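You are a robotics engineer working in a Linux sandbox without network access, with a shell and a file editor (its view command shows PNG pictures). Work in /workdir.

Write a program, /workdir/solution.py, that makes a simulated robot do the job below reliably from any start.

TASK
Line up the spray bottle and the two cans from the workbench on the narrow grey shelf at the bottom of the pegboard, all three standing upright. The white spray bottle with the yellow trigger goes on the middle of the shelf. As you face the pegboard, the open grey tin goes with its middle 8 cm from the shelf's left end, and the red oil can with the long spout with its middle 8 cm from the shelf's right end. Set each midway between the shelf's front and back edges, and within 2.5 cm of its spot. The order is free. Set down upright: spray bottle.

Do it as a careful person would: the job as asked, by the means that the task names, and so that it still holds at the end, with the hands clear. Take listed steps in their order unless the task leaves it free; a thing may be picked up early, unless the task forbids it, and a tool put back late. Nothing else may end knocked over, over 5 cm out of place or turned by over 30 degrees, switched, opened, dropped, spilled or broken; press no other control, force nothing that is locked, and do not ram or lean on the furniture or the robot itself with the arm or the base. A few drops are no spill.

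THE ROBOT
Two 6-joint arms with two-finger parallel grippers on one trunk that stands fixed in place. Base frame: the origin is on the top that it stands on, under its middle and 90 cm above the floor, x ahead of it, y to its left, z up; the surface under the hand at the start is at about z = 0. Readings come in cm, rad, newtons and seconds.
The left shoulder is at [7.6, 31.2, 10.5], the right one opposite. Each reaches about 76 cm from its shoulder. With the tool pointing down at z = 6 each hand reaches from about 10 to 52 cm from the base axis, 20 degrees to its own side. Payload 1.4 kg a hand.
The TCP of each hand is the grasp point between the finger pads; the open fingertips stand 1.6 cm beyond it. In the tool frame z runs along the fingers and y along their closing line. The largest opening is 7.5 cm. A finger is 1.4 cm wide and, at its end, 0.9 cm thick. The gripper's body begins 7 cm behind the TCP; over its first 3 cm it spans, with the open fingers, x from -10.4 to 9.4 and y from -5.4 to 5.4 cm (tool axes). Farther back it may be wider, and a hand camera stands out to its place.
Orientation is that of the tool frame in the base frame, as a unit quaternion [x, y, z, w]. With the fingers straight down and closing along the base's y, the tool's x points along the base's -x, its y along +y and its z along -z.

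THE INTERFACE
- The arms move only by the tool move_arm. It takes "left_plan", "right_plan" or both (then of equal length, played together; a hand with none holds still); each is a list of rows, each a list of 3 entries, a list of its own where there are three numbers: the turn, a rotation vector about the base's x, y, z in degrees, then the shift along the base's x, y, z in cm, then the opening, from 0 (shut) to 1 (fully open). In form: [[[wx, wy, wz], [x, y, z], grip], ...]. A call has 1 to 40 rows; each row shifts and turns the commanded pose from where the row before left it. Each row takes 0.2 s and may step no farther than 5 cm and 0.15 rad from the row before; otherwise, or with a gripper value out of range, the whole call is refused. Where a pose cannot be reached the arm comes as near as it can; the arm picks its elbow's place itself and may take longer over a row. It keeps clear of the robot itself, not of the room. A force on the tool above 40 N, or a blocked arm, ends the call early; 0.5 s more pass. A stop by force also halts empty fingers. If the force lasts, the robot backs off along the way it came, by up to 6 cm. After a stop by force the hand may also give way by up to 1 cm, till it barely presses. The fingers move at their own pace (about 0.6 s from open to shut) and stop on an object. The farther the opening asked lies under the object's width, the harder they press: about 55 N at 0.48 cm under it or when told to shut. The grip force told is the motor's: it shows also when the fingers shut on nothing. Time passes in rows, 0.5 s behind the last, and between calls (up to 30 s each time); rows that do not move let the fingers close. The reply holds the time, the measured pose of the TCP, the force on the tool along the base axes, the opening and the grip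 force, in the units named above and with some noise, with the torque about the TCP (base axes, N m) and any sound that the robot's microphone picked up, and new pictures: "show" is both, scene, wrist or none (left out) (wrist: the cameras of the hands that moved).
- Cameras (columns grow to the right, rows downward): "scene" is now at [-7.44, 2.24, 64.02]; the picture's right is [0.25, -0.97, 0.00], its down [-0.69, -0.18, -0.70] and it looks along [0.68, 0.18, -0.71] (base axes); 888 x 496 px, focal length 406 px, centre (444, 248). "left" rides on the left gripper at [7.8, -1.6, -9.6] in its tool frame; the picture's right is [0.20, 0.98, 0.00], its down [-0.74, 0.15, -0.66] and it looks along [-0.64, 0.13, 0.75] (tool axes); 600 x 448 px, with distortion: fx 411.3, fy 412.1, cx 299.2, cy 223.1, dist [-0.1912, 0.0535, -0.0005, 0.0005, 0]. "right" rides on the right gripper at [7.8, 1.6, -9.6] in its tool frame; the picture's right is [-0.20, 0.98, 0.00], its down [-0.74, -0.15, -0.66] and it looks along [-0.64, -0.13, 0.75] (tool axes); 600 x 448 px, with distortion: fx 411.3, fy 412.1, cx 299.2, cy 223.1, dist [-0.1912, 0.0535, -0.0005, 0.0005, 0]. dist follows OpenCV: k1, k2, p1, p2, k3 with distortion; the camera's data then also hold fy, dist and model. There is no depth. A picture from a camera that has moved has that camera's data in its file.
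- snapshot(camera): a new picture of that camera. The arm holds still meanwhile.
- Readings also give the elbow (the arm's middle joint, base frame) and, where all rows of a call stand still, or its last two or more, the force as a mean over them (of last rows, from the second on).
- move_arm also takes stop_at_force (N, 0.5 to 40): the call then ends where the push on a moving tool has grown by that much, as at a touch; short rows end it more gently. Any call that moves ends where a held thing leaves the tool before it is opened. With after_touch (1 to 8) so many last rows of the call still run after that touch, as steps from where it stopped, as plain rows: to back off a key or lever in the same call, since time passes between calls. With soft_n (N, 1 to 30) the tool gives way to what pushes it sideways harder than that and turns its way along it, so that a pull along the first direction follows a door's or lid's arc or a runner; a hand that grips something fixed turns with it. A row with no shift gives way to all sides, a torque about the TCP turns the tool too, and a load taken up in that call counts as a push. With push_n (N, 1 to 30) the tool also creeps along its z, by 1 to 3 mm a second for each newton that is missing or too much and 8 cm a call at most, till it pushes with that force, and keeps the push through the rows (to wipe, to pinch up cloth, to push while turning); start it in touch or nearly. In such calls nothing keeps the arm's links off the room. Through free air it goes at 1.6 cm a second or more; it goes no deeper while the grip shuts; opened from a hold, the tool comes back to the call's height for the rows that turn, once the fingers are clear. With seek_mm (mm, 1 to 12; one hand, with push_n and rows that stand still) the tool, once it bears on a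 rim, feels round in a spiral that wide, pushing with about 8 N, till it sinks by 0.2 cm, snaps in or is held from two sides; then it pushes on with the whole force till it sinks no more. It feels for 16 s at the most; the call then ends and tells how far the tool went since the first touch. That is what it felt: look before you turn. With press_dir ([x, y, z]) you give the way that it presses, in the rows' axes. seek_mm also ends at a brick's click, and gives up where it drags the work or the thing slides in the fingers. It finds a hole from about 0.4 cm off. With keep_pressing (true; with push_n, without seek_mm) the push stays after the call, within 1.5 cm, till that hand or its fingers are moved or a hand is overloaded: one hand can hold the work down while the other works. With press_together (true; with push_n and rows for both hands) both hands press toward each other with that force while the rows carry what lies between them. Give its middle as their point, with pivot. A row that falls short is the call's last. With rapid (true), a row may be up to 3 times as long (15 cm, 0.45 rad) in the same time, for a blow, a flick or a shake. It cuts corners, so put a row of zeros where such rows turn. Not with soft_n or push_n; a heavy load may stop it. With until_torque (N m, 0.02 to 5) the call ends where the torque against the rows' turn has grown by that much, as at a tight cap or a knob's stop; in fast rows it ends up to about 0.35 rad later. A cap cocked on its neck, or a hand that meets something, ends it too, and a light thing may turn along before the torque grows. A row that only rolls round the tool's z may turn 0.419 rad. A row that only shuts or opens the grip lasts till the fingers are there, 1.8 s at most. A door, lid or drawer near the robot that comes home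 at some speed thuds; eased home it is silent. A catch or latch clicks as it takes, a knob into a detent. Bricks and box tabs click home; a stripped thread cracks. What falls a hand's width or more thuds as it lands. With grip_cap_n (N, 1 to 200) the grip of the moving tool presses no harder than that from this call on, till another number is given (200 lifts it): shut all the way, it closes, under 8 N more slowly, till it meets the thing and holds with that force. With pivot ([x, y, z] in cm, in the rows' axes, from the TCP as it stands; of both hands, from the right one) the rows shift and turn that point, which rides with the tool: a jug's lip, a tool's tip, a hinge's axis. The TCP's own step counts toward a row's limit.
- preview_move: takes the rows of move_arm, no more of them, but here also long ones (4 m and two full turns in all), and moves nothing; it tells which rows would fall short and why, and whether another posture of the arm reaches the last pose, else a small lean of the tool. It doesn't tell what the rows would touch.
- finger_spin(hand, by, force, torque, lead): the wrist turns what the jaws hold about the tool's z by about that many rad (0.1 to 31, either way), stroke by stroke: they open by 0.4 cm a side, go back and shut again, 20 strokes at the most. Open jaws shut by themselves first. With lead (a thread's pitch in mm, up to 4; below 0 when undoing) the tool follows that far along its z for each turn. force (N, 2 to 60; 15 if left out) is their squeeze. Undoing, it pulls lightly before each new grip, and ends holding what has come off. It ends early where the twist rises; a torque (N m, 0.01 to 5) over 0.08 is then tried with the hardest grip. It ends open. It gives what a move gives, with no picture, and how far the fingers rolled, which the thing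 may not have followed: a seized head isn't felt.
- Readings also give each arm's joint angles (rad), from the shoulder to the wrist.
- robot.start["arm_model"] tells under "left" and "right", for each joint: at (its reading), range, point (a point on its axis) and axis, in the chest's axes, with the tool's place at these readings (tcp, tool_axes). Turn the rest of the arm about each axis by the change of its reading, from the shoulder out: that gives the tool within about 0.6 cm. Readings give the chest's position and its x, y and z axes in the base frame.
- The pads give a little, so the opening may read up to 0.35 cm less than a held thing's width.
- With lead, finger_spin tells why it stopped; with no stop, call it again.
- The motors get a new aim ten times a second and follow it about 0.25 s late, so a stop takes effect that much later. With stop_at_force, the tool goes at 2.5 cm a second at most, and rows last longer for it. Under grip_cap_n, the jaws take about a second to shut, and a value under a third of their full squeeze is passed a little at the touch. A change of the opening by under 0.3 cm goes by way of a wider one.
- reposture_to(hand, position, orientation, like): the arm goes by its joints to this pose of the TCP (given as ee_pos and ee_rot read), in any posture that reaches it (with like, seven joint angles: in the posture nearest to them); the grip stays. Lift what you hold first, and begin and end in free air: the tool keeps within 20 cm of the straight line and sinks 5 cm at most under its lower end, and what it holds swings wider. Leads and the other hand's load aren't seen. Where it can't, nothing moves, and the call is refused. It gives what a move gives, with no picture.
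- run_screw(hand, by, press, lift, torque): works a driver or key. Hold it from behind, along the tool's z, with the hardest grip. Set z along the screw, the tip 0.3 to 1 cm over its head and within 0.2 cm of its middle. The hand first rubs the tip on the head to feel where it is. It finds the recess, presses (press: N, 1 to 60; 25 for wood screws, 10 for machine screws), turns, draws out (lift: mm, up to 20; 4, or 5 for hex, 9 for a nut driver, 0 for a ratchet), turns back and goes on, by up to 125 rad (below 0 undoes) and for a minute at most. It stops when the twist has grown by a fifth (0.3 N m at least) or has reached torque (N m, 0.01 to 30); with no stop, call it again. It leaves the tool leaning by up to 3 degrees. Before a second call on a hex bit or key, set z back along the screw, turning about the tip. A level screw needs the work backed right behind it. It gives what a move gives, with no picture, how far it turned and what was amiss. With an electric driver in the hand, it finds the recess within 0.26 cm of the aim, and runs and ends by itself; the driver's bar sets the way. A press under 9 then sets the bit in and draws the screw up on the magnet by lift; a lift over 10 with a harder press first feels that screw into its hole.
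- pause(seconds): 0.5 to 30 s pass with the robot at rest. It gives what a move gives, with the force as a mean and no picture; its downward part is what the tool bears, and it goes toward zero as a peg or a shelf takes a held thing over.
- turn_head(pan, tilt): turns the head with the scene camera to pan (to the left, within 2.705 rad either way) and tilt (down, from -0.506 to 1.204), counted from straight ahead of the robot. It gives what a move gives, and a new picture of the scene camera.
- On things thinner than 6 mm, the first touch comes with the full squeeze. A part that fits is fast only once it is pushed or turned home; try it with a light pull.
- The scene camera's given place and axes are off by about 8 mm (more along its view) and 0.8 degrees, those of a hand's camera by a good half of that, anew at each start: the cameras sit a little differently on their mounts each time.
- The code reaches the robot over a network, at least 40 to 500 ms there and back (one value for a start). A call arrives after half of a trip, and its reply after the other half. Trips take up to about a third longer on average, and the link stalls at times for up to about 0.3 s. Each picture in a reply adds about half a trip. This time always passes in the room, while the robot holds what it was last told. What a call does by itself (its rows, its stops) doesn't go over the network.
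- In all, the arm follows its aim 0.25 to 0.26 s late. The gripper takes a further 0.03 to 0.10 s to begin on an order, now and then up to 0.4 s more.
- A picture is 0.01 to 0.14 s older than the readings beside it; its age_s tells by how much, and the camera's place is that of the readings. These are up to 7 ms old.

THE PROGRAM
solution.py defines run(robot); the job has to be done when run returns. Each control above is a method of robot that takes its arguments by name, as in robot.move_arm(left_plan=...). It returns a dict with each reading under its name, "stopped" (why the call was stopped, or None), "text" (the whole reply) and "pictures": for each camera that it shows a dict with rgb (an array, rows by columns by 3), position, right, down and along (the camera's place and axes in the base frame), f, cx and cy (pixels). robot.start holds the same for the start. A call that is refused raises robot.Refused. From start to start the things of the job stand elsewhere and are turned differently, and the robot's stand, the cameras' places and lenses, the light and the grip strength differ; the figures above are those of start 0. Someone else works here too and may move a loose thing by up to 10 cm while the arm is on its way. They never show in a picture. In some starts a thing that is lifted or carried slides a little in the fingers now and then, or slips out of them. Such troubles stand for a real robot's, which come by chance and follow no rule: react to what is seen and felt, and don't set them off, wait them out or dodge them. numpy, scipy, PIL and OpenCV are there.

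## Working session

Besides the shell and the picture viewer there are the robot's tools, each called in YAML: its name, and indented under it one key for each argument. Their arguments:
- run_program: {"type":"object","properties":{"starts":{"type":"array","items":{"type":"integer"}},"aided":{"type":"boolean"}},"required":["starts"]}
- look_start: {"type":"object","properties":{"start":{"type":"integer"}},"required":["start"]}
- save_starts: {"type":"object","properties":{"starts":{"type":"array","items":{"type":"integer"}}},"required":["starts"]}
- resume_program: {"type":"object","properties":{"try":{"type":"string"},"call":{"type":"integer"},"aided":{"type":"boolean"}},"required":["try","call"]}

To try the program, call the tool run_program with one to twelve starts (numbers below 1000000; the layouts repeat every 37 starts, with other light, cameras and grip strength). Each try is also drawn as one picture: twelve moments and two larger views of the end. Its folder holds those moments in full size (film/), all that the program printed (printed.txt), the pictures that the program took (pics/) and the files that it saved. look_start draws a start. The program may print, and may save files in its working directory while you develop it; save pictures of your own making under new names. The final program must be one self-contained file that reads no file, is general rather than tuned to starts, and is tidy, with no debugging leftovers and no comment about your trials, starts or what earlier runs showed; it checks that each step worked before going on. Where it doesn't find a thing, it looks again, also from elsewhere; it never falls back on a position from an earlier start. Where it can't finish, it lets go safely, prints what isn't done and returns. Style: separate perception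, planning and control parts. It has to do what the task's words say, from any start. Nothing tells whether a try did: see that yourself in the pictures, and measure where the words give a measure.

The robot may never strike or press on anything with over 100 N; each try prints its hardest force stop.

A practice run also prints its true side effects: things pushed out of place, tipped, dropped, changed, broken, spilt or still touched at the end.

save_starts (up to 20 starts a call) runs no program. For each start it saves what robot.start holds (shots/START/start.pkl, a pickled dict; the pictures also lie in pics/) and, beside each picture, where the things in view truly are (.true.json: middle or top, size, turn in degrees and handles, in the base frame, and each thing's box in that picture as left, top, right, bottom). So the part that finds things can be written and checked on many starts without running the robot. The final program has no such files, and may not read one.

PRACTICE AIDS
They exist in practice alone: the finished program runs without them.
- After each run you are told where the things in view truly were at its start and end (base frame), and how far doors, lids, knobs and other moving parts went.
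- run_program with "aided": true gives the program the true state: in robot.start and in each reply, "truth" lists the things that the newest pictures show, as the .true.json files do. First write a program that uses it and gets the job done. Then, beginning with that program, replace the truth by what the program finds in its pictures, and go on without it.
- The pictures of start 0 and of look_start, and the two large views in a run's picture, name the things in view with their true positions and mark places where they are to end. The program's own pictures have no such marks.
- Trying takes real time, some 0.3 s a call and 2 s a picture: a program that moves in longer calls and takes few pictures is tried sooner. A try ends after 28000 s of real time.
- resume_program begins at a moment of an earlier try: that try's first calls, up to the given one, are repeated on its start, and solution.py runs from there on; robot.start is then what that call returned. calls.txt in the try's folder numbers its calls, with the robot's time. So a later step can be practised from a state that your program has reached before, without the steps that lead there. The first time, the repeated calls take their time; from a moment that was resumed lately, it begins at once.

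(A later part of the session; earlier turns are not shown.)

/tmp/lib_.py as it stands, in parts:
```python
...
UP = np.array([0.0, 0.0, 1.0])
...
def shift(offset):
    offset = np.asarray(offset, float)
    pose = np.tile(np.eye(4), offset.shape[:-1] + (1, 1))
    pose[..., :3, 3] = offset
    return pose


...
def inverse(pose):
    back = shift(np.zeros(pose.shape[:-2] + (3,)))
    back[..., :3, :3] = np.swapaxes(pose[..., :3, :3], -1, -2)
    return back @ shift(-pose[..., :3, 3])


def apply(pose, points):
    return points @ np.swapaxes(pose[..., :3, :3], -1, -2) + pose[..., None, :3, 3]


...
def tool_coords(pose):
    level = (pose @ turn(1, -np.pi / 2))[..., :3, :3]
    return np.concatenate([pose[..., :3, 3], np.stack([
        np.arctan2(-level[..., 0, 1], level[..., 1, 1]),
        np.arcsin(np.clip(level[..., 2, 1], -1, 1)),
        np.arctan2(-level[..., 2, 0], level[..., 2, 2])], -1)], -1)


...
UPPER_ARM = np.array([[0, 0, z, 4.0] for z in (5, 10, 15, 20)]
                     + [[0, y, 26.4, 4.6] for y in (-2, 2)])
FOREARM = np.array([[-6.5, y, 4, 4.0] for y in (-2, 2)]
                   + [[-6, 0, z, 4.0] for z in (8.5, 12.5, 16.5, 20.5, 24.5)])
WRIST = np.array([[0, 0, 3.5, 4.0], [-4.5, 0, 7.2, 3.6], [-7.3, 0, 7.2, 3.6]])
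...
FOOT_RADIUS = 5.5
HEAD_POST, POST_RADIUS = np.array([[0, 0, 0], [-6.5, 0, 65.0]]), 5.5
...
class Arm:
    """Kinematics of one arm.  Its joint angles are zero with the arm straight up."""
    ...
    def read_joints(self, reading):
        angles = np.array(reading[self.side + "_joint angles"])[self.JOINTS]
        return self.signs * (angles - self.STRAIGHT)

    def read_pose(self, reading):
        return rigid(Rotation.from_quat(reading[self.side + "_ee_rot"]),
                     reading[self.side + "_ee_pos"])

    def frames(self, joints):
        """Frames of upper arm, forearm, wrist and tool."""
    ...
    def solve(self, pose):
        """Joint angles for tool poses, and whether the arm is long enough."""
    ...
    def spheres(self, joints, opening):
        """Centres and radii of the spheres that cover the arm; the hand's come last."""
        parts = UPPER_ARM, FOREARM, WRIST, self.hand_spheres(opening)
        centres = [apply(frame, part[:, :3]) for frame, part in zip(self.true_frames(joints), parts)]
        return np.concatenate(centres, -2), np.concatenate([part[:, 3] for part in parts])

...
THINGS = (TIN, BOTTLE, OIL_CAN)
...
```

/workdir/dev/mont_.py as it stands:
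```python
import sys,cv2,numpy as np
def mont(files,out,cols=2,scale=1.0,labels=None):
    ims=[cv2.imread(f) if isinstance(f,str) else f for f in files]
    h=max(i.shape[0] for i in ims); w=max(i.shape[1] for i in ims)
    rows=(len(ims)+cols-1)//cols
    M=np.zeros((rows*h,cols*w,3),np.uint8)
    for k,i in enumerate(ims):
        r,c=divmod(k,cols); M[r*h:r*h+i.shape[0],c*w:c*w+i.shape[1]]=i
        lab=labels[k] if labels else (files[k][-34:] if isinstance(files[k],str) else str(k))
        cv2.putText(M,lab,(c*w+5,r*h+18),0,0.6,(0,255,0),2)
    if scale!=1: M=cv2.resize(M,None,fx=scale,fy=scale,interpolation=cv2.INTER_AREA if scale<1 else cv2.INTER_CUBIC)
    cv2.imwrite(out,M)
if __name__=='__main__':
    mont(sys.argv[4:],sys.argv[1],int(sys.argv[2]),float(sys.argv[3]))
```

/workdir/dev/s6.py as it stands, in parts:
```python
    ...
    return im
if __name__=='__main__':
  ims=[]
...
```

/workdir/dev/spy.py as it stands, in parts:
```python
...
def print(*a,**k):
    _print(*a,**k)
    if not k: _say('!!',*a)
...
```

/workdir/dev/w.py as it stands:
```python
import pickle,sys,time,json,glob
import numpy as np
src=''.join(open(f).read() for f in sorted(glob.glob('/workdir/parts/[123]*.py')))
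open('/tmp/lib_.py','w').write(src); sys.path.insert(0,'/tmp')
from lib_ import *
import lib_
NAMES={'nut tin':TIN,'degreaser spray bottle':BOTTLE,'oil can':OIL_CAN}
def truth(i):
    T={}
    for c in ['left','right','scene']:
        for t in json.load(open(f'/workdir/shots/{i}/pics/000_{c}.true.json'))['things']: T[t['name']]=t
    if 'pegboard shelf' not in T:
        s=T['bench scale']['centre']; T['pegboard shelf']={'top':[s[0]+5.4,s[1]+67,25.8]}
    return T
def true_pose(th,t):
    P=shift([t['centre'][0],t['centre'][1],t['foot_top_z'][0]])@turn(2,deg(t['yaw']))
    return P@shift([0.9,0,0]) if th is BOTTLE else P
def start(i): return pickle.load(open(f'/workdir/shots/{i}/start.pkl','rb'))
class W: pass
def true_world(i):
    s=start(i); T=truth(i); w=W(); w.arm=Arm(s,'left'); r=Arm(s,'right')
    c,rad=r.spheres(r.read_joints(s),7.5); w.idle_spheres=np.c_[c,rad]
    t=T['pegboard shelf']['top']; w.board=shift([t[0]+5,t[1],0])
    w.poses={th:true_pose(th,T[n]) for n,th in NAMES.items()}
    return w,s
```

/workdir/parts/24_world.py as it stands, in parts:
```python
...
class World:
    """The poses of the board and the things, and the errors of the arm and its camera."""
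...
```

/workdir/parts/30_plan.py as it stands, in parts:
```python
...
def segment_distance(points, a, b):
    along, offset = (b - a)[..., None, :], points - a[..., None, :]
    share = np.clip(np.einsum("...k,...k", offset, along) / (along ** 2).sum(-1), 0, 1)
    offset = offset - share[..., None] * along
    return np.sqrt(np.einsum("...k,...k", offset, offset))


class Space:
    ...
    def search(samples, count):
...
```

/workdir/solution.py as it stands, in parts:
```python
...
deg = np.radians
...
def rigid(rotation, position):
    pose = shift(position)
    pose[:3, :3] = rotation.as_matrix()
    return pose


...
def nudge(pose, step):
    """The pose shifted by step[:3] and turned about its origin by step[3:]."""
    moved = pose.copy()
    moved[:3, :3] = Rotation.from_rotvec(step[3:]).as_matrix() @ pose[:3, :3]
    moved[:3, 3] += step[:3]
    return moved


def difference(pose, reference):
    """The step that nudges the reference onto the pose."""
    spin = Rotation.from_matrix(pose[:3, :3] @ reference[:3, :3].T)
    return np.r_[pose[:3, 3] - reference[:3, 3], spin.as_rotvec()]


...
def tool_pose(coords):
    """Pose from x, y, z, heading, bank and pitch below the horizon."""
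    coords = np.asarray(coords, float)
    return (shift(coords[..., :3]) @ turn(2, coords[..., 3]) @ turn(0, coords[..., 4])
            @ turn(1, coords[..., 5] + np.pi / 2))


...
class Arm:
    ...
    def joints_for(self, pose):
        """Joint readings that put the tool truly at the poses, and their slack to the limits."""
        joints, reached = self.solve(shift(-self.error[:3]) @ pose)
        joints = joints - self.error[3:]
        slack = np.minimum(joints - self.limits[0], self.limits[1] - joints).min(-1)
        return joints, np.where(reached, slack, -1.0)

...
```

```bash
cd /workdir; cut -c1-170 runs/007_start13/log.txt | grep -v "hand_gauge" | sed 's/survey/sv/;s/travel/tr/;s/deliver/dl/' | awk '/rows 1 both|rows 1 wrist/{print $1,$3; next} /rows 2  /{next} {print}' | head -150
```

```text
1 t1 find_board/turn_head rows 0  [23.8 46.1 13.1  0.5 -0.1 89.8] w 7.48 lead [0. 0. 0.] F [1. 0. 0.] 
      search gre q0.52 s0.80 err [-15.76 -15.39   0.  ] tilt 0.0/0 yaw -84 true [22.5, 47.7, 3.0] 0.6s
      search spr q0.75 s1.00 err [0.02 0.21 0.05] tilt 0.0/0 yaw 0 true [40.9, 28.8, 11.2] 2.1s
      search oil q0.82 s1.00 err [-0.16  0.21  0.04] tilt 0.0/0 yaw -0 true [23.5, 18.1, 9.4] 0.8s
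2 t8 sv/tr rows 7  [24.2 47.7 19.6  7.2  0.1 73.9] w 7.48 lead [0. 0. 0.] F [ 0. -0. -2.] 
3 sv/tr/look
      search gre q0.54 s0.81 err [-15.85 -15.58   0.  ] tilt 0.0/0 yaw -84 true [22.5, 47.7, 3.0] 0.8s
4 t12 sv/tr rows 7  [25.5 48.2 25.7 10.6  0.3 56.5] w 7.48 lead [0. 0. 0.] F [-0.  0. -2.] 
5 sv/tr/look
      search gre q0.56 s0.80 err [-15.84 -15.71   0.  ] tilt 0.0/0 yaw -84 true [22.5, 47.7, 3.0] 0.5s
6 t17 sv/tr rows 7  [24.5 48.5 33.  15.3  0.2 42.3] w 7.48 lead [0. 0. 0.] F [ 2. -2. -3.] 
7 sv/tr/look
      search gre q0.54 s0.80 err [-16.15 -16.49   0.  ] tilt 0.0/0 yaw -84 true [22.5, 47.7, 3.0] 0.5s
8 sv
      calibrate_mount q0.94 0.2s
9 sv/look
      search gre q0.55 s0.76 err [-15.82 -15.78   0.  ] tilt 0.0/0 yaw -84 true [22.5, 47.7, 3.0] 0.7s
== transfer spray bottle cost 43 [39.4 28.1 20.9  0.8  0.  -0. ] -> [45.6 40.7 46.7 14.5  0.  -0. ]
11 t27 pick/tr rows 8  [26.6 40.9 28.1  8.   0.6 32.9] w 7.48 lead [0. 0. 0.] F [1. 2. 3.] 
12 pick/tr/look
      search gre q0.75 s0.43 err [0.07 0.38 0.  ] tilt 0.0/0 yaw -84 true [22.5, 47.7, 3.0] 0.8s
!! Looking again: the grey tin is not where it was thought to be.
13 t32 sv/tr rows 8  [24.4 48.4 32.9 15.1  0.  41.6] w 7.48 lead [0. 0. 0.] F [ 1. -2. -3.] 
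14 sv/tr/look
      fit_standing gre q0.00 s0.00 err [0.07 0.38 0.  ] tilt 0.0/0 yaw -84 true [22.5, 47.7, 3.0] 0.3s
      search gre q0.54 s0.77 err [-15.83 -15.81   0.  ] tilt 0.0/0 yaw -84 true [22.5, 47.7, 3.0] 0.6s
15 sv/look
      fit_standing gre q0.00 s0.00 err [0.07 0.38 0.  ] tilt 0.0/0 yaw -84 true [22.5, 47.7, 3.0] 0.1s
      search gre q0.54 s0.76 err [-15.83 -15.81   0.  ] tilt 0.0/0 yaw -84 true [22.5, 47.7, 3.0] 0.5s
== transfer spray bottle cost 18 [40.7 28.1 13.8  0.6  0.  -5. ] -> [46.9 41.  39.7 14.5  0.  -5. ]
17 t41 pick/tr rows 8  [28.5 42.6 28.3 10.8  0.  27.6] w 7.48 lead [0. 0. 0.] F [0. 1. 3.] 
18 pick/tr/look
      fit_standing gre q0.75 s0.43 err [0.07 0.38 0.  ] tilt 0.0/0 yaw -84 true [22.5, 47.7, 3.0] 0.2s
19 t46 pick/tr rows 8  [29.1 36.4 21.7  4.3  0.2 19.5] w 7.48 lead [0. 0. 0.] F [-1.  1.  1.] 
20 pick/tr/look
      fit_standing gre q0.88 s0.14 err [0.19 0.41 0.  ] tilt 0.0/0 yaw -84 true [22.5, 47.7, 3.0] 0.1s
      search gre q0.86 s0.14 err [0.23 0.4  0.  ] tilt 0.0/0 yaw -84 true [22.5, 47.7, 3.0] 0.5s
21 t50 pick/tr rows 8  [32.9 30.3 19.1 -4.3  0.1  9.7] w 7.48 lead [0. 0. 0.] F [-0.  1.  2.] 
22 pick/tr/look
      fit_standing gre q0.00 s0.00 err [0.07 0.38 0.  ] tilt 0.0/0 yaw -84 true [22.5, 47.7, 3.0] OLD 0.1s
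      search gre q0.97 s0.22 err [-13.27   8.96   0.  ] tilt 0.0/0 yaw -84 true [22.5, 47.7, 3.0] OLD 0.4s
      fit_standing spr q0.65 s0.58 err [-0.18  0.23  0.05] tilt 0.0/0 yaw -2 true [40.9, 28.8, 11.2] 0.1s
23 t55 pick/tr rows 8  [40.7 28.1 18.3  0.4 -0.  -4.1] w 7.48 lead [0. 0. 0.] F [-2.  1. -1.] 
24 pick/tr/look
      fit_standing gre q0.00 s0.00 err [0.07 0.38 0.  ] tilt 0.0/0 yaw -84 true [22.5, 47.7, 3.0] 0.1s
      search gre q0.54 s0.24 err [-13.74 -11.68   0.  ] tilt 0.0/0 yaw -84 true [22.5, 47.7, 3.0] 0.4s
      fit_standing spr q0.46 s0.19 err [-0.4   0.15  0.05] tilt 0.0/0 yaw -4 true [40.9, 28.8, 11.2] 0.1s
      search spr q0.29 s0.10 err [-2.96  3.39  0.05] tilt 0.0/0 yaw -55 true [40.9, 28.8, 11.2] 1.9s
25 t61 pick rows 4  [40.7 28.2 18.6  0.6 -0.  -5.1] w 7.48 lead [0. 0. 0.] F [ 1. -1. -2.] 
26 pick
      sight spr q0.35 s0.48 err [-0.07  0.21  0.18] tilt 0.1/0 yaw 1 true [40.9, 28.8, 11.2] 0.2s
27 t64 pick rows 5  [40.5 28.1 16.2  0.4 -0.  -4.7] w 7.48 lead [0. 0. 0.] F [0. 1. 2.] 
30 pick
      sight spr q0.32 s0.50 err [-0.34  0.12  0.26] tilt 0.1/0 yaw -0 true [40.9, 28.8, 11.2] 0.2s
31 t70 pick rows 6  [40.4 28.1 14.3  0.1  0.1 -4.8] w 7.48 lead [0.1 0.1 0.3] F [-1.  0.  3.] 
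33 pick
      sight spr q0.38 s0.41 err [-0.59  0.1   0.04] tilt 0.3/0 yaw -1 true [40.9, 28.8, 11.2] 0.2s
34 t75 pick rows 3  [40.3 28.2 13.8 -0.5  0.4 -5.2] w 7.48 lead [0.1 0.1 0.1] F [-1. -0.  1.] 
37 pick
      sight spr q0.42 s0.36 err [-0.66  0.03 -0.07] tilt 0.5/0 yaw -1 true [40.9, 28.8, 11.2] 0.2s
39 pick
      sight_held spr q0.42 s0.29 err [-0.53  0.03 -0.13] tilt 2.6/0 yaw -0 true [40.8, 28.9, 11.2] ng1 grip [-0.1 -0.   0.1  0.8 -2.  -0.7] 0.4s
40 t85 pick rows 8  [40.2 28.  14.1 -0.7  0.6 -1.8] w 3.0 lead [-0.1 -0.1 -0.1] F [-2.  0. -5.] 
43 pick/look
      sight_held spr q0.53 s0.70 err [-0.51  0.11 -0.18] tilt 2.6/0 yaw 0 true [40.9, 28.8, 11.9] ng2 grip [-0.1 -0.   0.   1.  -1.4 -1.1] 0.9s
44 t93 dl/tr rows 10  [31.3 29.9 19.9 -7.  -0.  -4.6] w 3.0 lead [-0.1 -0.   0.7] F [ 1.  0. -8.] 
45 dl/tr/look
      sight_held spr q0.54 s0.70 err [-0.44  0.19 -0.13] tilt 1.7/2 yaw 1 true [32.0, 30.6, 17.4] ng2 grip [-0.1 -0.   0.   0.7 -1.2 -0.8] 0.7s
      fit_standing gre q0.00 s0.00 err [0.07 0.38 0.  ] tilt 0.0/0 yaw -84 true [22.5, 47.7, 3.0] OLD 0.1s
      search gre q0.44 s0.77 err [-12.14   7.32   0.  ] tilt 0.0/0 yaw -84 true [22.5, 47.7, 3.0] OLD 0.4s
46 t99 dl/tr rows 10  [32.1 36.8 26.8 -0.8 -0.7 -6.4] w 3.0 lead [-0.1 -0.   0.7] F [-1. -1. -8.] 
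48 dl/tr/look
      sight_held spr q0.42 s0.50 err [-0.28  0.19 -0.07] tilt 0.4/3 yaw -0 true [33.3, 37.7, 24.4] ng2 grip [-0.2 -0.1 -0.1  0.4 -0.6 -1.1] 0.8s
      fit_standing gre q0.69 s0.33 err [0.14 0.34 0.  ] tilt 0.0/0 yaw -84 true [22.5, 47.7, 3.0] 0.1s
      search gre q0.81 s0.30 err [-14.14   8.66   0.  ] tilt 0.0/0 yaw -84 true [22.5, 47.7, 3.0] 0.4s
49 t106 dl/tr rows 10  [32.5 39.1 35.5 15.   0.7 -5.8] w 3.0 lead [0.3 0.2 0.4] F [-0.  0. -9.] 
50 dl/tr/look
      sight_held spr q0.44 s0.60 err [-0.34  0.04 -0.13] tilt 0.2/2 yaw -0 true [33.1, 40.0, 32.9] ng2 grip [-0.2 -0.   0.   0.7 -0.4 -1. ] 0.6s
51 t111 dl/tr rows 10  [36.2 40.8 42.8 15.7  1.  -5.3] w 3.0 lead [0.3 0.2 0.4] F [-1. -1. -8.] 
53 dl/tr/look
      sight_held spr q0.43 s0.57 err [-0.31  0.07 -0.17] tilt 0.4/2 yaw -0 true [37.4, 41.7, 40.8] ng2 grip [-0.2 -0.   0.   0.8 -0.5 -0.9] 0.6s
54 t116 dl rows 3  [36.8 41.  43.5 15.2  0.9 -5.8] w 3.0 lead [0.9 0.4 0.8] F [-1. -2. -6.] 
57 dl/look
      sight_held spr q0.43 s0.54 err [-0.26  0.03 -0.15] tilt 0.2/2 yaw 1 true [37.5, 41.9, 40.9] ng2 grip [-0.2 -0.   0.   0.8 -0.6 -0.9] 0.7s
58 t126 dl rows 19  [46.4 40.9 43.4 14.7  0.4 -5. ] w 2.98 lead [1.1 0.3 0.6] F [-2. -0. -8.] 
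61 dl/look
      sight_held spr q0.37 s0.43 err [-0.37 -0.11 -0.12] tilt 1.0/2 yaw 0 true [47.4, 41.9, 40.5] ng2 grip [-0.1 -0.   0.   0.5 -1.1 -0.8] 0.7s
62 t132 dl rows 5  [46.9 41.  41.6 15.5  1.2 -5.4] w 2.98 lead [1.3 0.3 0.2] F [ 3.  1. -3.] 
65 dl/look
      sight_held spr q0.40 s0.53 err [-0.35 -0.07 -0.12] tilt 1.2/1 yaw 0 true [47.4, 41.8, 39.3] ng2 grip [-0.1 -0.   0.   0.5 -2.5 -0.7] 0.7s
66 t139 dl rows 8  [47.  41.1 39.9 14.9  0.3 -7.9] w 2.98 lead [1.1 0.1 0.6] F [ 3.  1. -2.] 
67 t143 dl rows 12  [47.5 41.1 38.9 14.7  0.3 -8.6] w 2.98 lead [1.1 0.1 0.6] F [-18.  -3.   1.] 
68 dl/look
      sight_held spr q0.44 s0.57 err [-0.27 -0.1   0.01] tilt 1.9/0 yaw -0 true [47.7, 42.1, 37.0] ng2 grip [-0.2 -0.  -0.1  0.6 -6.2 -1. ] 0.6s
70 t150 sv/tr rows 13  [ 42.7  40.   39.5  14.7   0.1 -15.2] w 6.01 lead [1.1 0.1 0.6] F [1. 0. 2.] 
72 t153 sv/tr rows 7  [36.4 42.4 37.6 14.6 -0.4  3.7] w 6.01 lead [ 0.3 -0.1  0.2] F [-0. -2. -4.] 
73 sv/tr/look
74 t158 sv/tr rows 8  [30.6 45.4 35.4 14.5 -0.1 22.2] w 6.01 lead [ 0.3 -0.1  0.2] F [-1. -2. -2.] 
75 sv/tr/look
      fit_standing gre q0.77 s0.43 err [0.09 0.39 0.  ] tilt 0.0/0 yaw -84 true [22.5, 47.7, 3.0] 0.1s
76 t162 sv/tr rows 8  [24.6 48.4 33.3 14.8 -0.2 40.3] w 6.01 lead [ 0.3 -0.1  0.2] F [ 1. -1. -4.] 
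77 sv/tr/look
      fit_standing gre q0.00 s0.00 err [0.09 0.39 0.  ] tilt 0.0/0 yaw -84 true [22.5, 47.7, 3.0] 0.1s
      search gre q0.53 s0.75 err [-15.83 -15.86   0.  ] tilt 0.0/0 yaw -84 true [22.5, 47.7, 3.0] 0.4s
78 sv/look
      fit_standing gre q0.00 s0.00 err [0.09 0.39 0.  ] tilt 0.0/0 yaw -84 true [22.5, 47.7, 3.0] 0.1s
      search gre q0.54 s0.75 err [-15.83 -15.85   0.  ] tilt 0.0/0 yaw -84 true [22.5, 47.7, 3.0] 0.4s
== transfer grey tin cost 34 [20.7 51.   5.3 30.   0.  30. ] -> [46.2 61.  31.1 29.5  0.  30. ]
80 t171 pick/tr rows 8  [19.1 47.2 25.9 20.2 -0.7 40. ] w 4.18 lead [ 0.3 -0.1  0.2] F [0. 1. 1.] 
81 pick/tr/look
      fit_standing gre q0.00 s0.00 err [0.09 0.39 0.  ] tilt 0.0/0 yaw -84 true [22.5, 47.7, 3.0] 0.1s
      search gre q0.76 s0.25 err [ 1.03 -9.87  0.  ] tilt 0.0/0 yaw -84 true [22.5, 47.7, 3.0] 0.4s
82 t176 pick/tr rows 8  [16.6 48.9 17.4 24.9 -0.5 33.6] w 4.18 lead [ 0.3 -0.1  0.2] F [ 0. -1.  1.] 
83 pick/tr/look
      fit_standing gre q0.00 s0.00 err [0.09 0.39 0.  ] tilt 0.0/0 yaw -84 true [22.5, 47.7, 3.0] OLD 0.1s
      search gre q0.60 s0.40 err [-14.32   8.23   0.  ] tilt 0.0/0 yaw -84 true [22.5, 47.7, 3.0] OLD 0.4s
84 t180 pick/tr rows 8  [16.6 48.8  9.7 28.9 -0.3 28.2] w 4.18 lead [ 0.3 -0.1  0.2] F [-1.  1.  2.] 
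!! Looking again: the arm was stopped (None).
88 t185 sv/tr rows 7  [19.2 48.7 17.4 24.1  0.4 32.5] w 4.18 lead [0. 0. 0.] F [-1. -1. -2.] 
89 sv/tr/look
      fit_standing gre q0.00 s0.00 err [0.09 0.39 0.  ] tilt 0.0/0 yaw -84 true [22.5, 47.7, 3.0] 0.1s
      search gre q0.72 s0.33 err [-14.23   8.43   0.  ] tilt 0.0/0 yaw -84 true [22.5, 47.7, 3.0] 0.4s
90 t190 sv/tr rows 7  [21.9 48.6 25.1 19.5  0.2 37.2] w 4.18 lead [0. 0. 0.] F [-0. -1. -3.] 
91 sv/tr/look
      fit_standing gre q0.00 s0.00 err [0.09 0.39 0.  ] tilt 0.0/0 yaw -84 true [22.5, 47.7, 3.0] 0.1s
      search gre q0.85 s0.21 err [-1.21 -7.73  0.  ] tilt 0.0/0 yaw -84 true [22.5, 47.7, 3.0] 0.4s
92 t194 sv/tr rows 7  [24.5 48.5 33.  15.   0.2 41.9] w 4.18 lead [0. 0. 0.] F [-1. -2. -4.] 
93 sv/tr/look
      fit_standing gre q0.00 s0.00 err [0.09 0.39 0.  ] tilt 0.0/0 yaw -84 true [22.5, 47.7, 3.0] 0.1s
      search gre q0.54 s0.77 err [-15.83 -15.84   0.  ] tilt 0.0/0 yaw -84 true [22.5, 47.7, 3.0] 0.5s
94 sv/look
      fit_standing gre q0.00 s0.00 err [0.09 0.39 0.  ] tilt 0.0/0 yaw -84 true [22.5, 47.7, 3.0] 0.1s
      search gre q0.54 s0.77 err [-15.84 -15.83   0.  ] tilt 0.0/0 yaw -84 true [22.5, 47.7, 3.0] 0.4s
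== transfer grey tin cost 34 [18.5 48.8  5.3 75.   0.  30. ] -> [46.2 61.  31.1 29.5  0.  30. ]
96 t204 pick/tr rows 9  [21.1 49.  24.7 36.8 -0.  39.6] w 4.18 lead [0. 0. 0.] F [0. 1. 2.] 
97 pick/tr/look
      fit_standing gre q0.00 s0.00 err [0.09 0.39 0.  ] tilt 0.0/0 yaw -84 true [22.5, 47.7, 3.0] 0.1s
      search gre q0.92 s0.13 err [-5.68 -8.76  0.  ] tilt 0.0/0 yaw -84 true [22.5, 47.7, 3.0] 0.4s
98 t208 pick/tr rows 9  [20.2 47.7 15.8 59.5 -0.  39.3] w 4.18 lead [0. 0. 0.] F [ 0. -0.  1.] 
99 pick/tr/look
      fit_standing gre q0.72 s0.33 err [-0.02  0.25  0.  ] tilt 0.0/0 yaw -84 true [22.5, 47.7, 3.0] 0.2s
      search gre q0.73 s0.33 err [-0.03  0.23  0.  ] tilt 0.0/0 yaw -84 true [22.5, 47.7, 3.0] 0.4s
100 t214 pick/tr rows 9  [17.2 44.   8.4 75.2 -0.  29.9] w 4.18 lead [0. 0. 0.] F [ 0. -1.  2.] 
101 pick/tr/look
      fit_standing gre q0.00 s0.00 err [0.09 0.39 0.  ] tilt 0.0/0 yaw -84 true [22.5, 47.7, 3.0] 0.1s
      search gre q0.70 s0.35 err [-14.02   8.77   0.  ] tilt 0.0/0 yaw -84 true [22.5, 47.7, 3.0] 0.4s
102 t218 pick rows 4  [17.1 43.9  8.4 75.  -0.2 29.8] w 4.18 lead [0. 0. 0.] F [-0.  1.  0.] 
103 pick
      sight gre q0.77 s0.66 err [-0.34 -0.07 -0.1 ] tilt 0.1/0 yaw -84 true [22.5, 47.7, 3.0] 0.1s
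104 t221 pick rows 6  [17.2 45.8  6.7 75.3  0.4 30.1] w 4.18 lead [0. 0. 0.] F [-0. -1.  2.] 
```

```bash
cd /workdir/dev && cat > lg.py <<'E'
from w import *
from mont_ import mont
np.set_printoptions(suppress=True,precision=2,linewidth=200)
D=np.array([1,1,1,57.3,57.3,57.3]); BY={t.name:t for t in THINGS}; TN={x:n for n,x in NAMES.items()}
def load(name): return pickle.load(open(f'/workdir/runs/{name}/log.pkl','rb'))
def reading(name,e):
    r=dict(e['reply']); r['pictures']={c:dict(p,rgb=cv2.imread(f'/workdir/runs/{name}/pics/{e["n"]:03d}_{c}.png')[...,::-1]) for c,p in r['pictures'].items()}
    return r
def world_at(L,e):
    w=World(L[0]['reply']); w.board=e['board']; w.mount=e['mount']; w.arm.error=e['error'].copy(); w.arm_covariance=e['cov'].copy(); w.poses={BY[n]:P for n,P in e['poses'].items()}
    return w
def show(v,gamma=0.7): return np.ascontiguousarray((255*(v.rgb/255)**gamma).astype(np.uint8)[...,::-1])
def dots(im,px,c=(0,255,0),r=1):
    for q in px:
        if np.abs(q).max()<5000: cv2.circle(im,tuple(q.round().astype(int).tolist()),r,c,-1)
def co(P):
    c=tool_coords(P); c[3:]=np.degrees(c[3:]); return c.round(1)
E
cat > sag.py <<'E'
from lg import *
X=[];Y=[];V=[]
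for name in sys.argv[1:]:
    L=load(name); arm=Arm(L[0]['reply'],'left'); prev=None
    for e in L[2:]:
        if e['call']!='move_arm': continue
        q=arm.solve(arm.read_pose(e['reply']))[0]; qc=arm.solve(e['command'])[0]
        if prev is not None and e['rows']>1 and np.abs(qc-q).max()<0.3 and (e['weight']>0 or e['grip'] is None) and 'release' not in e['tag']:
            tau=np.zeros(6)
            if e['weight']>0:
                up,fo,wr,to=arm.frames(q); com=apply(to@inverse(e['grip']),np.array([0,0,BY[e['thing']].height*.3]))[0]
                cr=to@shift(-arm.links[4]); 
                axes=[UP,up[:3,1],fo[:3,1],wr[:3,1],wr[:3,0],to[:3,2]]; pts=[up[:3,3],up[:3,3],fo[:3,3],wr[:3,3],cr[:3,3],cr[:3,3]]
                tau=np.array([e['weight']*np.cross(com-p,a)[2] for a,p in zip(axes,pts)])
            X.append(tau); Y.append(q-qc); V.append(q-prev)
        prev=q
X,Y,V=map(np.array,(X,Y,V))
for j in range(6):
    A=np.c_[X[:,j],np.sign(V[:,j]),np.ones(len(X))]; m=np.abs(V[:,j])>0.01
    c=np.linalg.lstsq(A[m],Y[m,j],rcond=None)[0]
    print(j,'n',m.sum(),'K %.0f'%(1/(c[0]+1e-12)),'fric deg %.2f off %.2f'%tuple(np.degrees(c[1:])),'res %.2f'%np.degrees(np.std(A[m]@c-Y[m,j])),'taumax',np.abs(X[:,j]).max().round())
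E
export OMP_NUM_THREADS=1; python sag.py 007_start5; python sag.py 007_start13; grep -E "^8[4-7] " ../runs/007_start13/log.txt | cut -c1-150; python - <<'E'
from lg import *
L=load('007_start13'); arm=Arm(L[0]['reply'],'left')
for n in range(82,89):
    e=L[n]; print(n,co(e['command']),np.degrees(arm.solve(e['command'])[0]),np.degrees(arm.read_joints(e['reply'])))
E
sed -n 84,88p ../runs/007_start13/calls.txt
```

```text
0 n 52 K 1000000000000 fric deg -0.02 off -0.02 res 0.18 taumax 0.0
1 n 66 K 24604 fric deg -0.10 off -0.04 res 0.25 taumax 236.0
2 n 68 K 101889 fric deg -0.17 off 0.35 res 0.47 taumax 261.0
3 n 70 K 1271 fric deg -0.43 off -0.13 res 0.39 taumax 131.0
4 n 54 K 748 fric deg -0.14 off 0.01 res 0.26 taumax 12.0
5 n 45 K 1324 fric deg -0.27 off 0.01 res 0.25 taumax 3.0
0 n 59 K 1000000000000 fric deg -0.02 off -0.01 res 0.43 taumax 0.0
1 n 71 K 48123 fric deg -0.12 off 0.05 res 0.35 taumax 225.0
2 n 77 K 26972 fric deg -0.15 off 0.01 res 0.52 taumax 264.0
3 n 84 K 1283 fric deg -0.44 off 0.15 res 0.63 taumax 133.0
4 n 63 K 799 fric deg -0.16 off -0.09 res 0.50 taumax 9.0
5 n 57 K 686 fric deg -0.22 off -0.07 res 0.48 taumax 4.0
84 t180 pick/travel rows 8  [16.6 48.8  9.7 28.9 -0.3 28.2] w 4.18 lead [ 0.3 -0.1  0.2] F [-1.  1.  2.] 
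85 t181 pick/travel rows 2  [16.6 48.7  9.7 28.9 -0.4 28.2] w 4.18 lead [ 0.  -0.4 -0.9] F [-1.  2.  1.] 
86 t182 pick/travel rows 2  [16.6 48.7  9.7 28.9 -0.4 28.2] w 4.18 lead [-0.3 -0.7 -2. ] F [0. 2. 1.] 
87 t183 pick/travel rows 2  [16.6 48.7  9.7 28.9 -0.4 28.2] w 4.18 lead [-0.6 -1.  -3. ] F [-1.  0.  1.] 
82 [18.  49.  17.3 23.5 -0.6 33. ] [ 84.58 -38.77 131.34  51.13  47.47  44.34] [ 84.8  -38.22 130.69  51.68  47.2   44.81]
83 [18.  49.  17.3 23.5 -0.6 33. ] [ 84.58 -38.77 131.34  51.13  47.47  44.34] [ 84.8  -38.22 130.69  51.68  47.2   44.69]
84 [17.7 48.5  8.5 28.5 -0.5 29.1] [ 86.48 -47.56 156.99  27.22  47.98  37.59] [ 87.09 -45.89 154.3   28.42  49.32  38.5 ]
85 [17.4 48.2  7.4 29.4 -0.3 30.6] [ 86.   -48.27 158.86  26.62  46.08  37.53] [ 87.09 -45.89 154.3   28.42  49.32  38.5 ]
86 [17.1 48.   6.3 30.3  0.  32. ] [ 85.41 -49.03 160.79  25.83  44.07  37.3 ] [ 87.09 -45.89 154.3   28.42  49.32  38.5 ]
87 [16.8 47.7  5.3 31.1  0.3 33.5] [ 84.75 -49.78 162.53  25.19  42.02  36.98] [ 87.09 -45.89 154.3   28.42  49.32  38.5 ]
88 [20.3 48.8 17.4 23.  -0.3 33.2] [ 75.73 -39.92 132.6   44.59  41.9   35.47] [ 75.69 -40.11 132.93  44.12  41.87  35.81]
84 180.0 s move_arm
85 181.0 s move_arm
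86 182.1 s move_arm
87 183.2 s move_arm
88 185.4 s move_arm
```

```bash
cd /workdir && cat > dev/x2.py <<'E'

def run(robot):
    np.set_printoptions(suppress=True,precision=1,linewidth=200)
    import pickle
    st=dict(pickle.load(open('/workdir/shots/13/start.pkl','rb'))) if False else robot.start
    print([k for k in st if 'model' in k])
    cur=rigid(Rotation.from_quat(st['left_ee_rot']),st['left_ee_pos'])
    def prev(c):
        P=tool_pose(np.r_[c[:3],deg(c[3:])]); d=difference(P,cur)
        r=robot.preview_move(left_plan=[[np.degrees(d[3:]).tolist(),d[:3].tolist(),0.6]])
        print(c,r['text'][:500].replace('\n',' | '),{k:v for k,v in r.items() if k!='text'} if c[2]==8 else '')
    prev(np.array([16.5,48.5,8,29,0,30.]))
    prev(np.array([15,46,10,29,0,30.]))
    prev(np.array([16,30,10,0,0,45.]))
    prev(np.array([20,30,10,0,0,20.]))
E
cat parts/[1234]*.py dev/x2.py > solution.py
```

```text
(no output)
```

resume_program:
  try: "007_start13"
  call: 6
  aided: true

```text
start 13: the program ran to its end; ended at 19 s after 4 calls; force stops 0; side effects: none; picture: runs/008_start13/film.png
truly, at the start (base frame, cm): degreaser spray bottle middle [40.9, 28.8, 11.2], turned 0.0 degrees; pegboard shelf top [47.7, 42.0, 25.8], turned -90.0 degrees; nut tin middle [22.5, 47.7, 3.0], turned 84.0 degrees; oil can middle [23.5, 18.1, 9.4], turned -170.0 degrees; bench scale middle [42.3, -25.0, 0.9], turned -90.0 degrees; bench scale tare button middle [33.7, -30.5, 1.9], slid to -0.0 (shut 0.0, open 0.2); socket switch middle [53.4, -30.5, 18.7], turned to -7.0 degrees (shut -7.0, open 7.0); second socket switch middle [53.4, -33.5, 18.7], turned to 7.0 degrees (shut -7.0, open 7.0); clogged sanding disc middle [25.0, -9.5, 0.1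], turned -60.0 degrees; degreaser spray bottle trigger middle [37.8, 28.8, 18.0], turned to -0.0 degrees (shut 0.0, open 20.0); ink pad lid middle [31.6, -43.9, 0.2], turned to 180.0 degrees (shut 0.0, open 180.0); ink pad middle [31.6, -51.0, 0.7], turned 0.0 degrees; rubber stamp middle [21.8, -48.0, 3.9], turned -90.0 degrees; blue backing pad middle [42.3, -22.0, 55.0], turned 30.0 degrees; measuring jug middle [42.8, -64.0, 7.3], turned -120.0 degrees
truly, at the end (base frame, cm): degreaser spray bottle middle [40.9, 28.8, 11.2], turned 0.0 degrees; pegboard shelf top [47.7, 42.0, 25.8], turned -90.0 degrees; nut tin middle [22.5, 47.7, 3.0], turned 84.0 degrees; oil can middle [23.5, 18.1, 9.4], turned -170.0 degrees; bench scale middle [42.3, -25.0, 0.9], turned -90.0 degrees; bench scale tare button middle [33.7, -30.5, 1.9], slid to -0.0 (shut 0.0, open 0.2); socket switch middle [53.4, -30.5, 18.7], turned to -7.0 degrees (shut -7.0, open 7.0); second socket switch middle [53.4, -33.5, 18.7], turned to 7.0 degrees (shut -7.0, open 7.0); clogged sanding disc middle [25.0, -9.5, 0.1], turned -60.0 degrees; ink pad lid middle [31.6, -43.9, 0.2], turned to 180.0 degrees (shut 0.0, open 180.0); degreaser spray bottle trigger middle [37.8, 28.8, 18.0], turned to -0.0 degrees (shut 0.0, open 20.0); blue backing pad middle [42.3, -22.0, 55.0], turned 30.0 degrees; spanner middle [50.8, 25.6, 57.2], turned 168.0 degrees
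truly, parts that move: bench scale tare button slides from 0 (shut) to 2 (open) mm: -0 at the start, -0 to -0 on the way, -0 at the end; socket switch turns from -7 (shut) to 7 (open) degrees: -7 at the start, -7 to -7 on the way, -7 at the end; second socket switch turns from -7 (shut) to 7 (open) degrees: 7 at the start, 7 to 7 on the way, 7 at the end; degreaser spray bottle trigger turns from 0 (shut) to 20 (open) degrees: -0 at the start, -0 to -0 on the way, -0 at the end; ink pad lid turns from 0 (shut) to 180 (open) degrees: 180 at the start, 180 to 180 on the way, 180 at the end
-30.5, 1.9], 'handles': [[33.7, -30.5, 2.1]], 'moves': 'slides', 'axis': [0.0, 0.0, -1.0], 'now': -0.0, 'shut_open': [0.0, 0.2]}, {'name': 'socket switch', 'centre': [53.4, -30.5, 18.7], 'handles': [[53.1, -30.5, 18.0]], 'moves': 'turns', 'axis': [0.0, -1.0, 0.0], 'pivot': [53.5, -30.5, 18.7], 'now': -7.0, 'shut_open': [-7.0, 7.0]}, {'name': 'second socket switch', 'centre': [53.4, -33.5, 18.7], 'handles': [[53.3, -33.5, 17.9]], 'moves': 'turns', 'axis': [0.0, -1.0, 0.0], 'pivot': [53.5, -33.5, 18.7], 'now': 7.0, 'shut_open': [-7.0, 7.0]}, {'name': 'clogged sanding disc', 'centre': [25.0, -9.5, 0.1], 'size': [15.0, 15.0, 0.1], 'yaw': -60.0, 'tilt': 180, 'foot_top_z': [0.0, 0.1]}, {'name': 'ink pad lid', 'centre': [31.6, -43.9, 0.2], 'moves': 'turns', 'axis': [-1.0, 0.0, 0.0], 'pivot': [31.6, -47.5, 0.9], 'now': 180.0, 'shut_open': [0.0, 180.0]}, {'name': 'degreaser spray bottle trigger', 'centre': [37.8, 28.8, 18.0], 'handles': [[37.1, 28.8, 17.5]], 'moves': 'turns', 'axis': [0.0, -1.0, 0.0], 'pivot': [38.2, 28.8, 20.3], 'now': -0.0, 'shut_open': [0.0, 20.0]}, {'name': 'ink pad', 'centre': [31.6, -51.0, 0.7], 'size': [11.0, 7.2, 1.4], 'yaw': 0.0, 'tilt': 0, 'foot_top_z': [0.0, 1.4]}, {'name':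 'rubber stamp', 'centre': [21.8, -48.0, 3.9], 'size': [6.2, 3.2, 7.8], 'yaw': -90.0, 'tilt': 0, 'foot_top_z': [0.0, 7.8], 'handles': [[21.8, -48.0, 6.1]]}, {'name': 'blue backing pad', 'centre': [42.3, -22.0, 55.0], 'size': [14.9, 14.9, 3.9], 'yaw': 30.0, 'tilt': 0, 'foot_top_z': [53.0, 56.9]}, {'name': 'measuring jug', 'centre': [42.8, -64.0, 7.3], 'size': [17.3, 12.0, 14.5], 'yaw': -120.0, 'tilt': 0, 'foot_top_z': [0.0, 14.5], 'handles': [[38.8, -71.0, 8.0]]}, {'name': 'spanner', 'centre': [50.8, 25.6, 57.2], 'size': [17.4, 3.0, 0.9], 'yaw': 168.0, 'tilt': 93, 'foot_top_z': [48.5, 65.9], 'handles': [[50.8, 25.5, 57.1]]}], 'pictures': {}}
[15. 46. 10. 29.  0. 30.] left hand would fall short: row 1 (row 1: the arm would meet the robot's body; short by 3.3 cm and 0.035 rad; another posture of the arm reaches the last pose) 
[16. 30. 10.  0.  0. 45.] left hand would fall short: row 1 (row 1: the arm would meet the robot's body; short by 8.4 cm and 0.07 rad; no clear posture reaches the last pose from here; it does with the tool turned by [0.262, 0.367, 0.262] rad about the base axes) 
[20. 30. 10.  0.  0. 20.] left hand would fall short: row 1 (row 1: the arm would meet the robot's body; short by 11.2 cm and 0.175 rad; no clear posture reaches the last pose from here)
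```

```bash
cd /workdir && cat > dev/x2.py <<'E'

def run(robot):
    import pickle
    st=robot.start; arm=Arm(st,'left'); cur=arm.read_pose(st); rng=np.random.default_rng(1); out=[]; c0=tool_coords(cur)
    while len(out)<700:
        sw=rng.uniform(-70,75); r=rng.uniform(14,36)
        c=np.r_[6+r*np.cos(deg(sw)),30+r*np.sin(deg(sw)),rng.choice([5,8,10,14,21,27,35,45]),deg(sw+rng.uniform(-70,70)),0,deg(rng.uniform(-15,60))]
        P=tool_pose(c); d=difference(P,cur)
        line=np.array([nudge(cur,s*d) for s in np.linspace(0,1,20)])
        if arm.joints_for(line)[1].min()<0.03: continue
        r=robot.preview_move(left_plan=[[np.degrees(d[3:]).tolist(),d[:3].tolist(),0.6]])
        out.append((P,r['text']))
    pickle.dump((cur,out),open('prev.pkl','wb'))
E
cat parts/[1234]*.py dev/x2.py > solution.py
```

```text
(no output)
```

resume_program:
  try: "007_start13"
  call: 6
  aided: true

```text
start 13: the program ran to its end; ended at 264 s after 700 calls; force stops 0; side effects: none; picture: runs/009_start13/film.png
truly, at the start (base frame, cm): degreaser spray bottle middle [40.9, 28.8, 11.2], turned 0.0 degrees; pegboard shelf top [47.7, 42.0, 25.8], turned -90.0 degrees; nut tin middle [22.5, 47.7, 3.0], turned 84.0 degrees; oil can middle [23.5, 18.1, 9.4], turned -170.0 degrees; bench scale middle [42.3, -25.0, 0.9], turned -90.0 degrees; bench scale tare button middle [33.7, -30.5, 1.9], slid to -0.0 (shut 0.0, open 0.2); socket switch middle [53.4, -30.5, 18.7], turned to -7.0 degrees (shut -7.0, open 7.0); second socket switch middle [53.4, -33.5, 18.7], turned to 7.0 degrees (shut -7.0, open 7.0); clogged sanding disc middle [25.0, -9.5, 0.1], turned -60.0 degrees; degreaser spray bottle trigger middle [37.8, 28.8, 18.0], turned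 to -0.0 degrees (shut 0.0, open 20.0); ink pad lid middle [31.6, -43.9, 0.2], turned to 180.0 degrees (shut 0.0, open 180.0); ink pad middle [31.6, -51.0, 0.7], turned 0.0 degrees; rubber stamp middle [21.8, -48.0, 3.9], turned -90.0 degrees; blue backing pad middle [42.3, -22.0, 55.0], turned 30.0 degrees; measuring jug middle [42.8, -64.0, 7.3], turned -120.0 degrees
truly, at the end (base frame, cm): degreaser spray bottle middle [40.9, 28.8, 11.2], turned 0.0 degrees; pegboard shelf top [47.7, 42.0, 25.8], turned -90.0 degrees; nut tin middle [22.5, 47.7, 3.0], turned 84.0 degrees; oil can middle [23.5, 18.1, 9.4], turned -170.0 degrees; bench scale middle [42.3, -25.0, 0.9], turned -90.0 degrees; bench scale tare button middle [33.7, -30.5, 1.9], slid to -0.0 (shut 0.0, open 0.2); socket switch middle [53.4, -30.5, 18.7], turned to -7.0 degrees (shut -7.0, open 7.0); second socket switch middle [53.4, -33.5, 18.7], turned to 7.0 degrees (shut -7.0, open 7.0); clogged sanding disc middle [25.0, -9.5, 0.1], turned -60.0 degrees; ink pad lid middle [31.6, -43.9, 0.2], turned to 180.0 degrees (shut 0.0, open 180.0); degreaser spray bottle trigger middle [37.8, 28.8, 18.0], turned to -0.0 degrees (shut 0.0, open 20.0); blue backing pad middle [42.3, -22.0, 55.0], turned 30.0 degrees; spanner middle [50.8, 25.6, 57.2], turned 168.0 degrees
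truly, parts that move: bench scale tare button slides from 0 (shut) to 2 (open) mm: -0 at the start, -0 to -0 on the way, -0 at the end; socket switch turns from -7 (shut) to 7 (open) degrees: -7 at the start, -7 to -7 on the way, -7 at the end; second socket switch turns from -7 (shut) to 7 (open) degrees: 7 at the start, 7 to 7 on the way, 7 at the end; degreaser spray bottle trigger turns from 0 (shut) to 20 (open) degrees: -0 at the start, -0 to -0 on the way, -0 at the end; ink pad lid turns from 0 (shut) to 180 (open) degrees: 180 at the start, 180 to 180 on the way, 180 at the end
```

```bash
cd /workdir/dev && cat > g1.py <<'E'
from lg import *
import re,collections
cur,out=pickle.load(open('/workdir/runs/009_start13/prev.pkl','rb')); arm=Arm(start(13),'left')
print(collections.Counter(re.sub(r'[-\d.]+','#',t)[:95] for _,t in out).most_common(6))
free=[];edge=[]
for P,t in out:
    d=difference(P,cur); m=re.search(r'body; short by ([\d.]+) cm',t)
    if m: edge.append(nudge(cur,d*(1-float(m[1])/np.linalg.norm(d[:3]))))
    elif 'short' not in t: free.append(P)
def terms(P):
    q=arm.joints_for(P)[0]; c,r=arm.spheres(q,4.5); nU,nF,nW=len(UPPER_ARM),len(FOREARM),len(WRIST); h=nU+nF+nW
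    ua=c[:,:nU]; foot=segment_distance(c,arm.foot,arm.foot+arm.links[0,2]*UP)-FOOT_RADIUS-r; up=segment_distance(c,ua[:,0],ua[:,-2:].mean(1))-4.6-r; post=segment_distance(c,*HEAD_POST)-POST_RADIUS-r
    return np.c_[post[:,:nU].min(1),post[:,nU:h].min(1),foot[:,h:].min(1),up[:,h:].min(1),foot[:,h-nW:h].min(1),up[:,h-nW:h].min(1),np.degrees(q)]
if __name__=='__main__':
    F=terms(np.array(free)); E=terms(np.array(edge)); print(len(F),len(E)); print('post-upper post-fore foot-hand upper-hand foot-wrist upper-wrist')
    print('free min',F.min(0)); print('free 2%',np.percentile(F,2,axis=0)); np.set_printoptions(precision=1); print(E[np.argsort(E[:,0])][::max(1,len(E)//45)])
E
OMP_NUM_THREADS=1 python g1.py
```

```text
[('every row is in reach', 641), ("left hand would fall short: row # (row #: the arm would meet the robot's body; short by # cm an", 58), ("left hand would fall short: row # (row #: the arm can't take that pose from this posture; short", 1)]
641 58
post-upper post-fore foot-hand upper-hand foot-wrist upper-wrist
free min [  -1.29   -0.17    0.5     0.14    3.25    3.83  -95.1   -82.26   42.64  -85.87  -84.13 -111.52]
free 2% [  1.86   3.45   2.55   4.22   5.4    5.23 -78.23 -65.07  66.35 -54.29 -78.22 -87.77]
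[[   0.2    4.1    1.7    4.1   11.3   10.5   82.9  -60.   143.2   42.9   48.5   30.1]
 [   0.5    4.3    1.2    3.    12.5   11.4   70.4  -58.6  139.9   46.2   34.1   23.6]
 [   0.8    3.9    0.7    1.7   13.7   12.1   74.9  -58.2  135.4   57.9   38.9   32.5]
 [   2.1    5.     1.4    3.4   12.1   11.2   54.1  -59.6  141.4   42.    27.1   17.2]
 [   2.4    5.2    1.1    2.1   13.3   11.9   54.3  -57.2  137.3   51.1   -6.1   -5. ]
 [   2.9    6.9    0.8    1.5   13.6   12.    59.8  -51.2  136.8   52.9   19.7   20.7]
 [   2.9    6.3    1.2    2.1   13.5   12.    55.5  -53.6  137.3   49.2    3.4    3. ]
 [   3.1    6.8    1.8    3.5   12.5   11.4   55.1  -53.4  140.7   42.8   -4.2   -3.3]
 [   3.4    8.2    0.9    2.9   12.2   10.6   75.   -48.5  139.    64.6   48.3   58. ]
 [   3.7    7.3    1.5    2.8   13.    11.7   53.   -52.   139.1   46.1   -2.8   -2.8]
 [   3.7    8.3    1.2    2.5   12.7   11.3   59.   -48.4  139.9   48.3   -6.4   -8.6]
 [   4.     8.5    0.8    1.1   14.    12.1   62.3  -46.7  135.8   55.9   17.6   22.3]
 [   4.     5.5    2.1    5.8    6.3    6.8   44.9  -73.9  156.4   24.4    7.2    2.7]
 [   4.1   10.6    2.3    6.4    7.7    7.1   78.1  -46.1  153.5   37.    40.6   42.3]
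 [   4.4    8.5    0.9    1.4   13.9   12.1   55.5  -47.5  136.    55.2   18.8   23.5]
 [   4.6    8.3    0.8    2.5   12.6   10.9   50.9  -49.6  138.3   62.4   44.    51.2]
 [   5.6   12.6    2.4    6.5    8.     7.4   79.6  -41.5  155.2   22.3   10.2   10.4]
 [   5.8   12.7    2.5    6.5    8.2    7.5   71.1  -41.3  153.6   30.1   28.    31.4]
 [   5.9   11.2    2.5    6.8    7.6    7.    98.4  -45.8  153.2   41.1   48.1   50.7]
 [   6.    11.3    1.2    3.4   12.5   10.3   60.6  -40.9  137.6   78.    61.2   82.1]
 [   6.    12.8    2.3    5.7    7.2    6.3   61.8  -40.5  152.6   56.4   73.7   75.6]
 [   6.1    7.6    1.6    3.8   11.5   10.8   40.3  -61.4  143.    38.8   -1.8    1.2]
 [   6.5    9.     1.2    2.7   13.    11.4   41.7  -51.5  137.7   57.2   43.9   42.3]
 [   7.    10.3    1.3    2.5   14.    11.6   43.8  -45.1  133.9   73.9   65.6   66.1]
 [   7.2   12.7    1.4    3.5    7.7    6.7   99.   -41.2  150.2   66.8   51.5   84.7]
 [   7.4   11.5    0.9    2.5   13.5   11.    45.8  -41.4  135.    80.    61.    78.4]
 [   7.5   11.     0.9    1.5   13.8   11.9   42.4  -44.3  137.1   51.9   13.1   17.6]
 [   7.7   10.2    0.9    1.3   14.    12.1   38.6  -48.3  135.7   56.3   19.7   24.9]
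 [   8.8   10.8    0.8    1.5   13.2   11.6   33.7  -50.5  137.9   53.9   -6.8   -8.9]
 [   9.3   10.4    2.     4.3   11.4   10.6   31.3  -58.9  143.4   39.5  -15.5   -8.2]
 [   9.7   10.5    2.     4.7   10.4    9.9   30.1  -62.   145.4   40.   -35.4  -15.5]
 [   9.9   12.5    1.8    4.4   11.     9.8   31.1  -46.2  144.4   47.6   38.    42.1]
 [  10.8   11.6    0.7    1.3   14.1   12.2   27.   -55.8  133.9   62.2   41.5   36.2]
 [  11.    11.6    0.8    1.    14.2   12.5   26.5  -57.5  134.3   56.6   16.5   15.1]
 [  11.2   11.8    0.6    1.1   13.8   12.2   25.9  -57.   135.4   55.7   22.8   20.4]
 [  11.5   11.6    0.8    2.4   12.5   11.7   26.1  -71.5  138.8   46.4   13.4    5.5]
 [  11.6   12.3    0.8    2.    13.2   11.6   24.6  -55.3  136.8   59.    63.3   38.4]
 [  11.9   12.6    1.7    3.5   12.5   11.4   23.7  -56.4  140.7   41.1   13.     8.8]
 [  12.8   13.4    1.5    3.3   12.5   11.4   21.1  -55.   140.4   43.9   29.2   20. ]
 [  13.8   13.8    1.5    3.6   11.8   11.1   19.7  -66.3  141.8   40.3    3.1    1.6]
 [  14.5   14.9    0.7    1.7   13.4   11.7   15.8  -52.7  136.4   59.    37.2   37.6]
 [  15.    15.7    1.1    1.4   14.3   12.3   13.4  -45.6  135.5   53.4    8.    11.2]
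 [  15.2   15.6    1.5    3.6   12.4   11.    13.2  -49.4  139.4   56.3   56.    47.7]
 [  15.8   16.     1.2    0.8   14.9   12.7   11.7  -50.7  132.9   59.     6.3    8.8]
 [  16.1   16.1    0.8    1.7   13.6   12.1   11.7  -55.6  136.5   52.5   23.    20.2]
 [  16.9   16.8    0.6    2.1   12.    10.8    9.   -54.7  140.5   52.9  -14.9  -16.5]
 [  17.1   17.     0.3    0.5   13.9   11.9    8.6  -55.4  133.9   68.1   34.1   40.9]
 [  18.2   18.     0.7    0.8   14.    12.4    7.3  -62.6  134.2   58.6   -1.3   -1.1]
 [  18.7   18.4    0.6    0.5   14.4   12.4    4.6  -57.5  132.6   65.8   32.4   33.2]
 [  19.7   -4.    11.9   11.5   16.4   12.8  -95.3   -3.4  132.    61.3  -64.1 -101.3]
 [  20.5   20.     1.3    0.8   14.9   12.8   -2.7  -52.2  132.6   59.4    4.8    7.3]
 [  21.4   21.9    0.8    0.9   14.1   12.3  -13.3  -55.6  134.8   56.9   -0.4    0.3]
 [  21.6   21.9    1.6    3.3   12.3   11.3  -16.5  -58.   140.9   43.2   -3.9   -3.9]
 [  21.7   21.9    0.7    1.9   13.    11.5  -19.9  -51.1  138.2   53.3   27.2   29.2]
 [  22.3   21.5   -0.2    0.6   12.9   11.8  -31.6  -72.6  135.6   61.3  -18.2  -13.7]
 [  22.4   20.6    0.1    1.5   12.1   11.1  -36.3  -64.6  139.1   55.8  -19.9  -16.9]
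 [  22.6   20.6   -0.3    0.8   12.8   11.7  -39.   -71.5  135.7   63.2  -30.   -21.4]
 [  23.5   16.1    0.4    2.4   12.3   11.1  -66.3  -66.2  137.1   66.3  -46.3  -40.1]]
```

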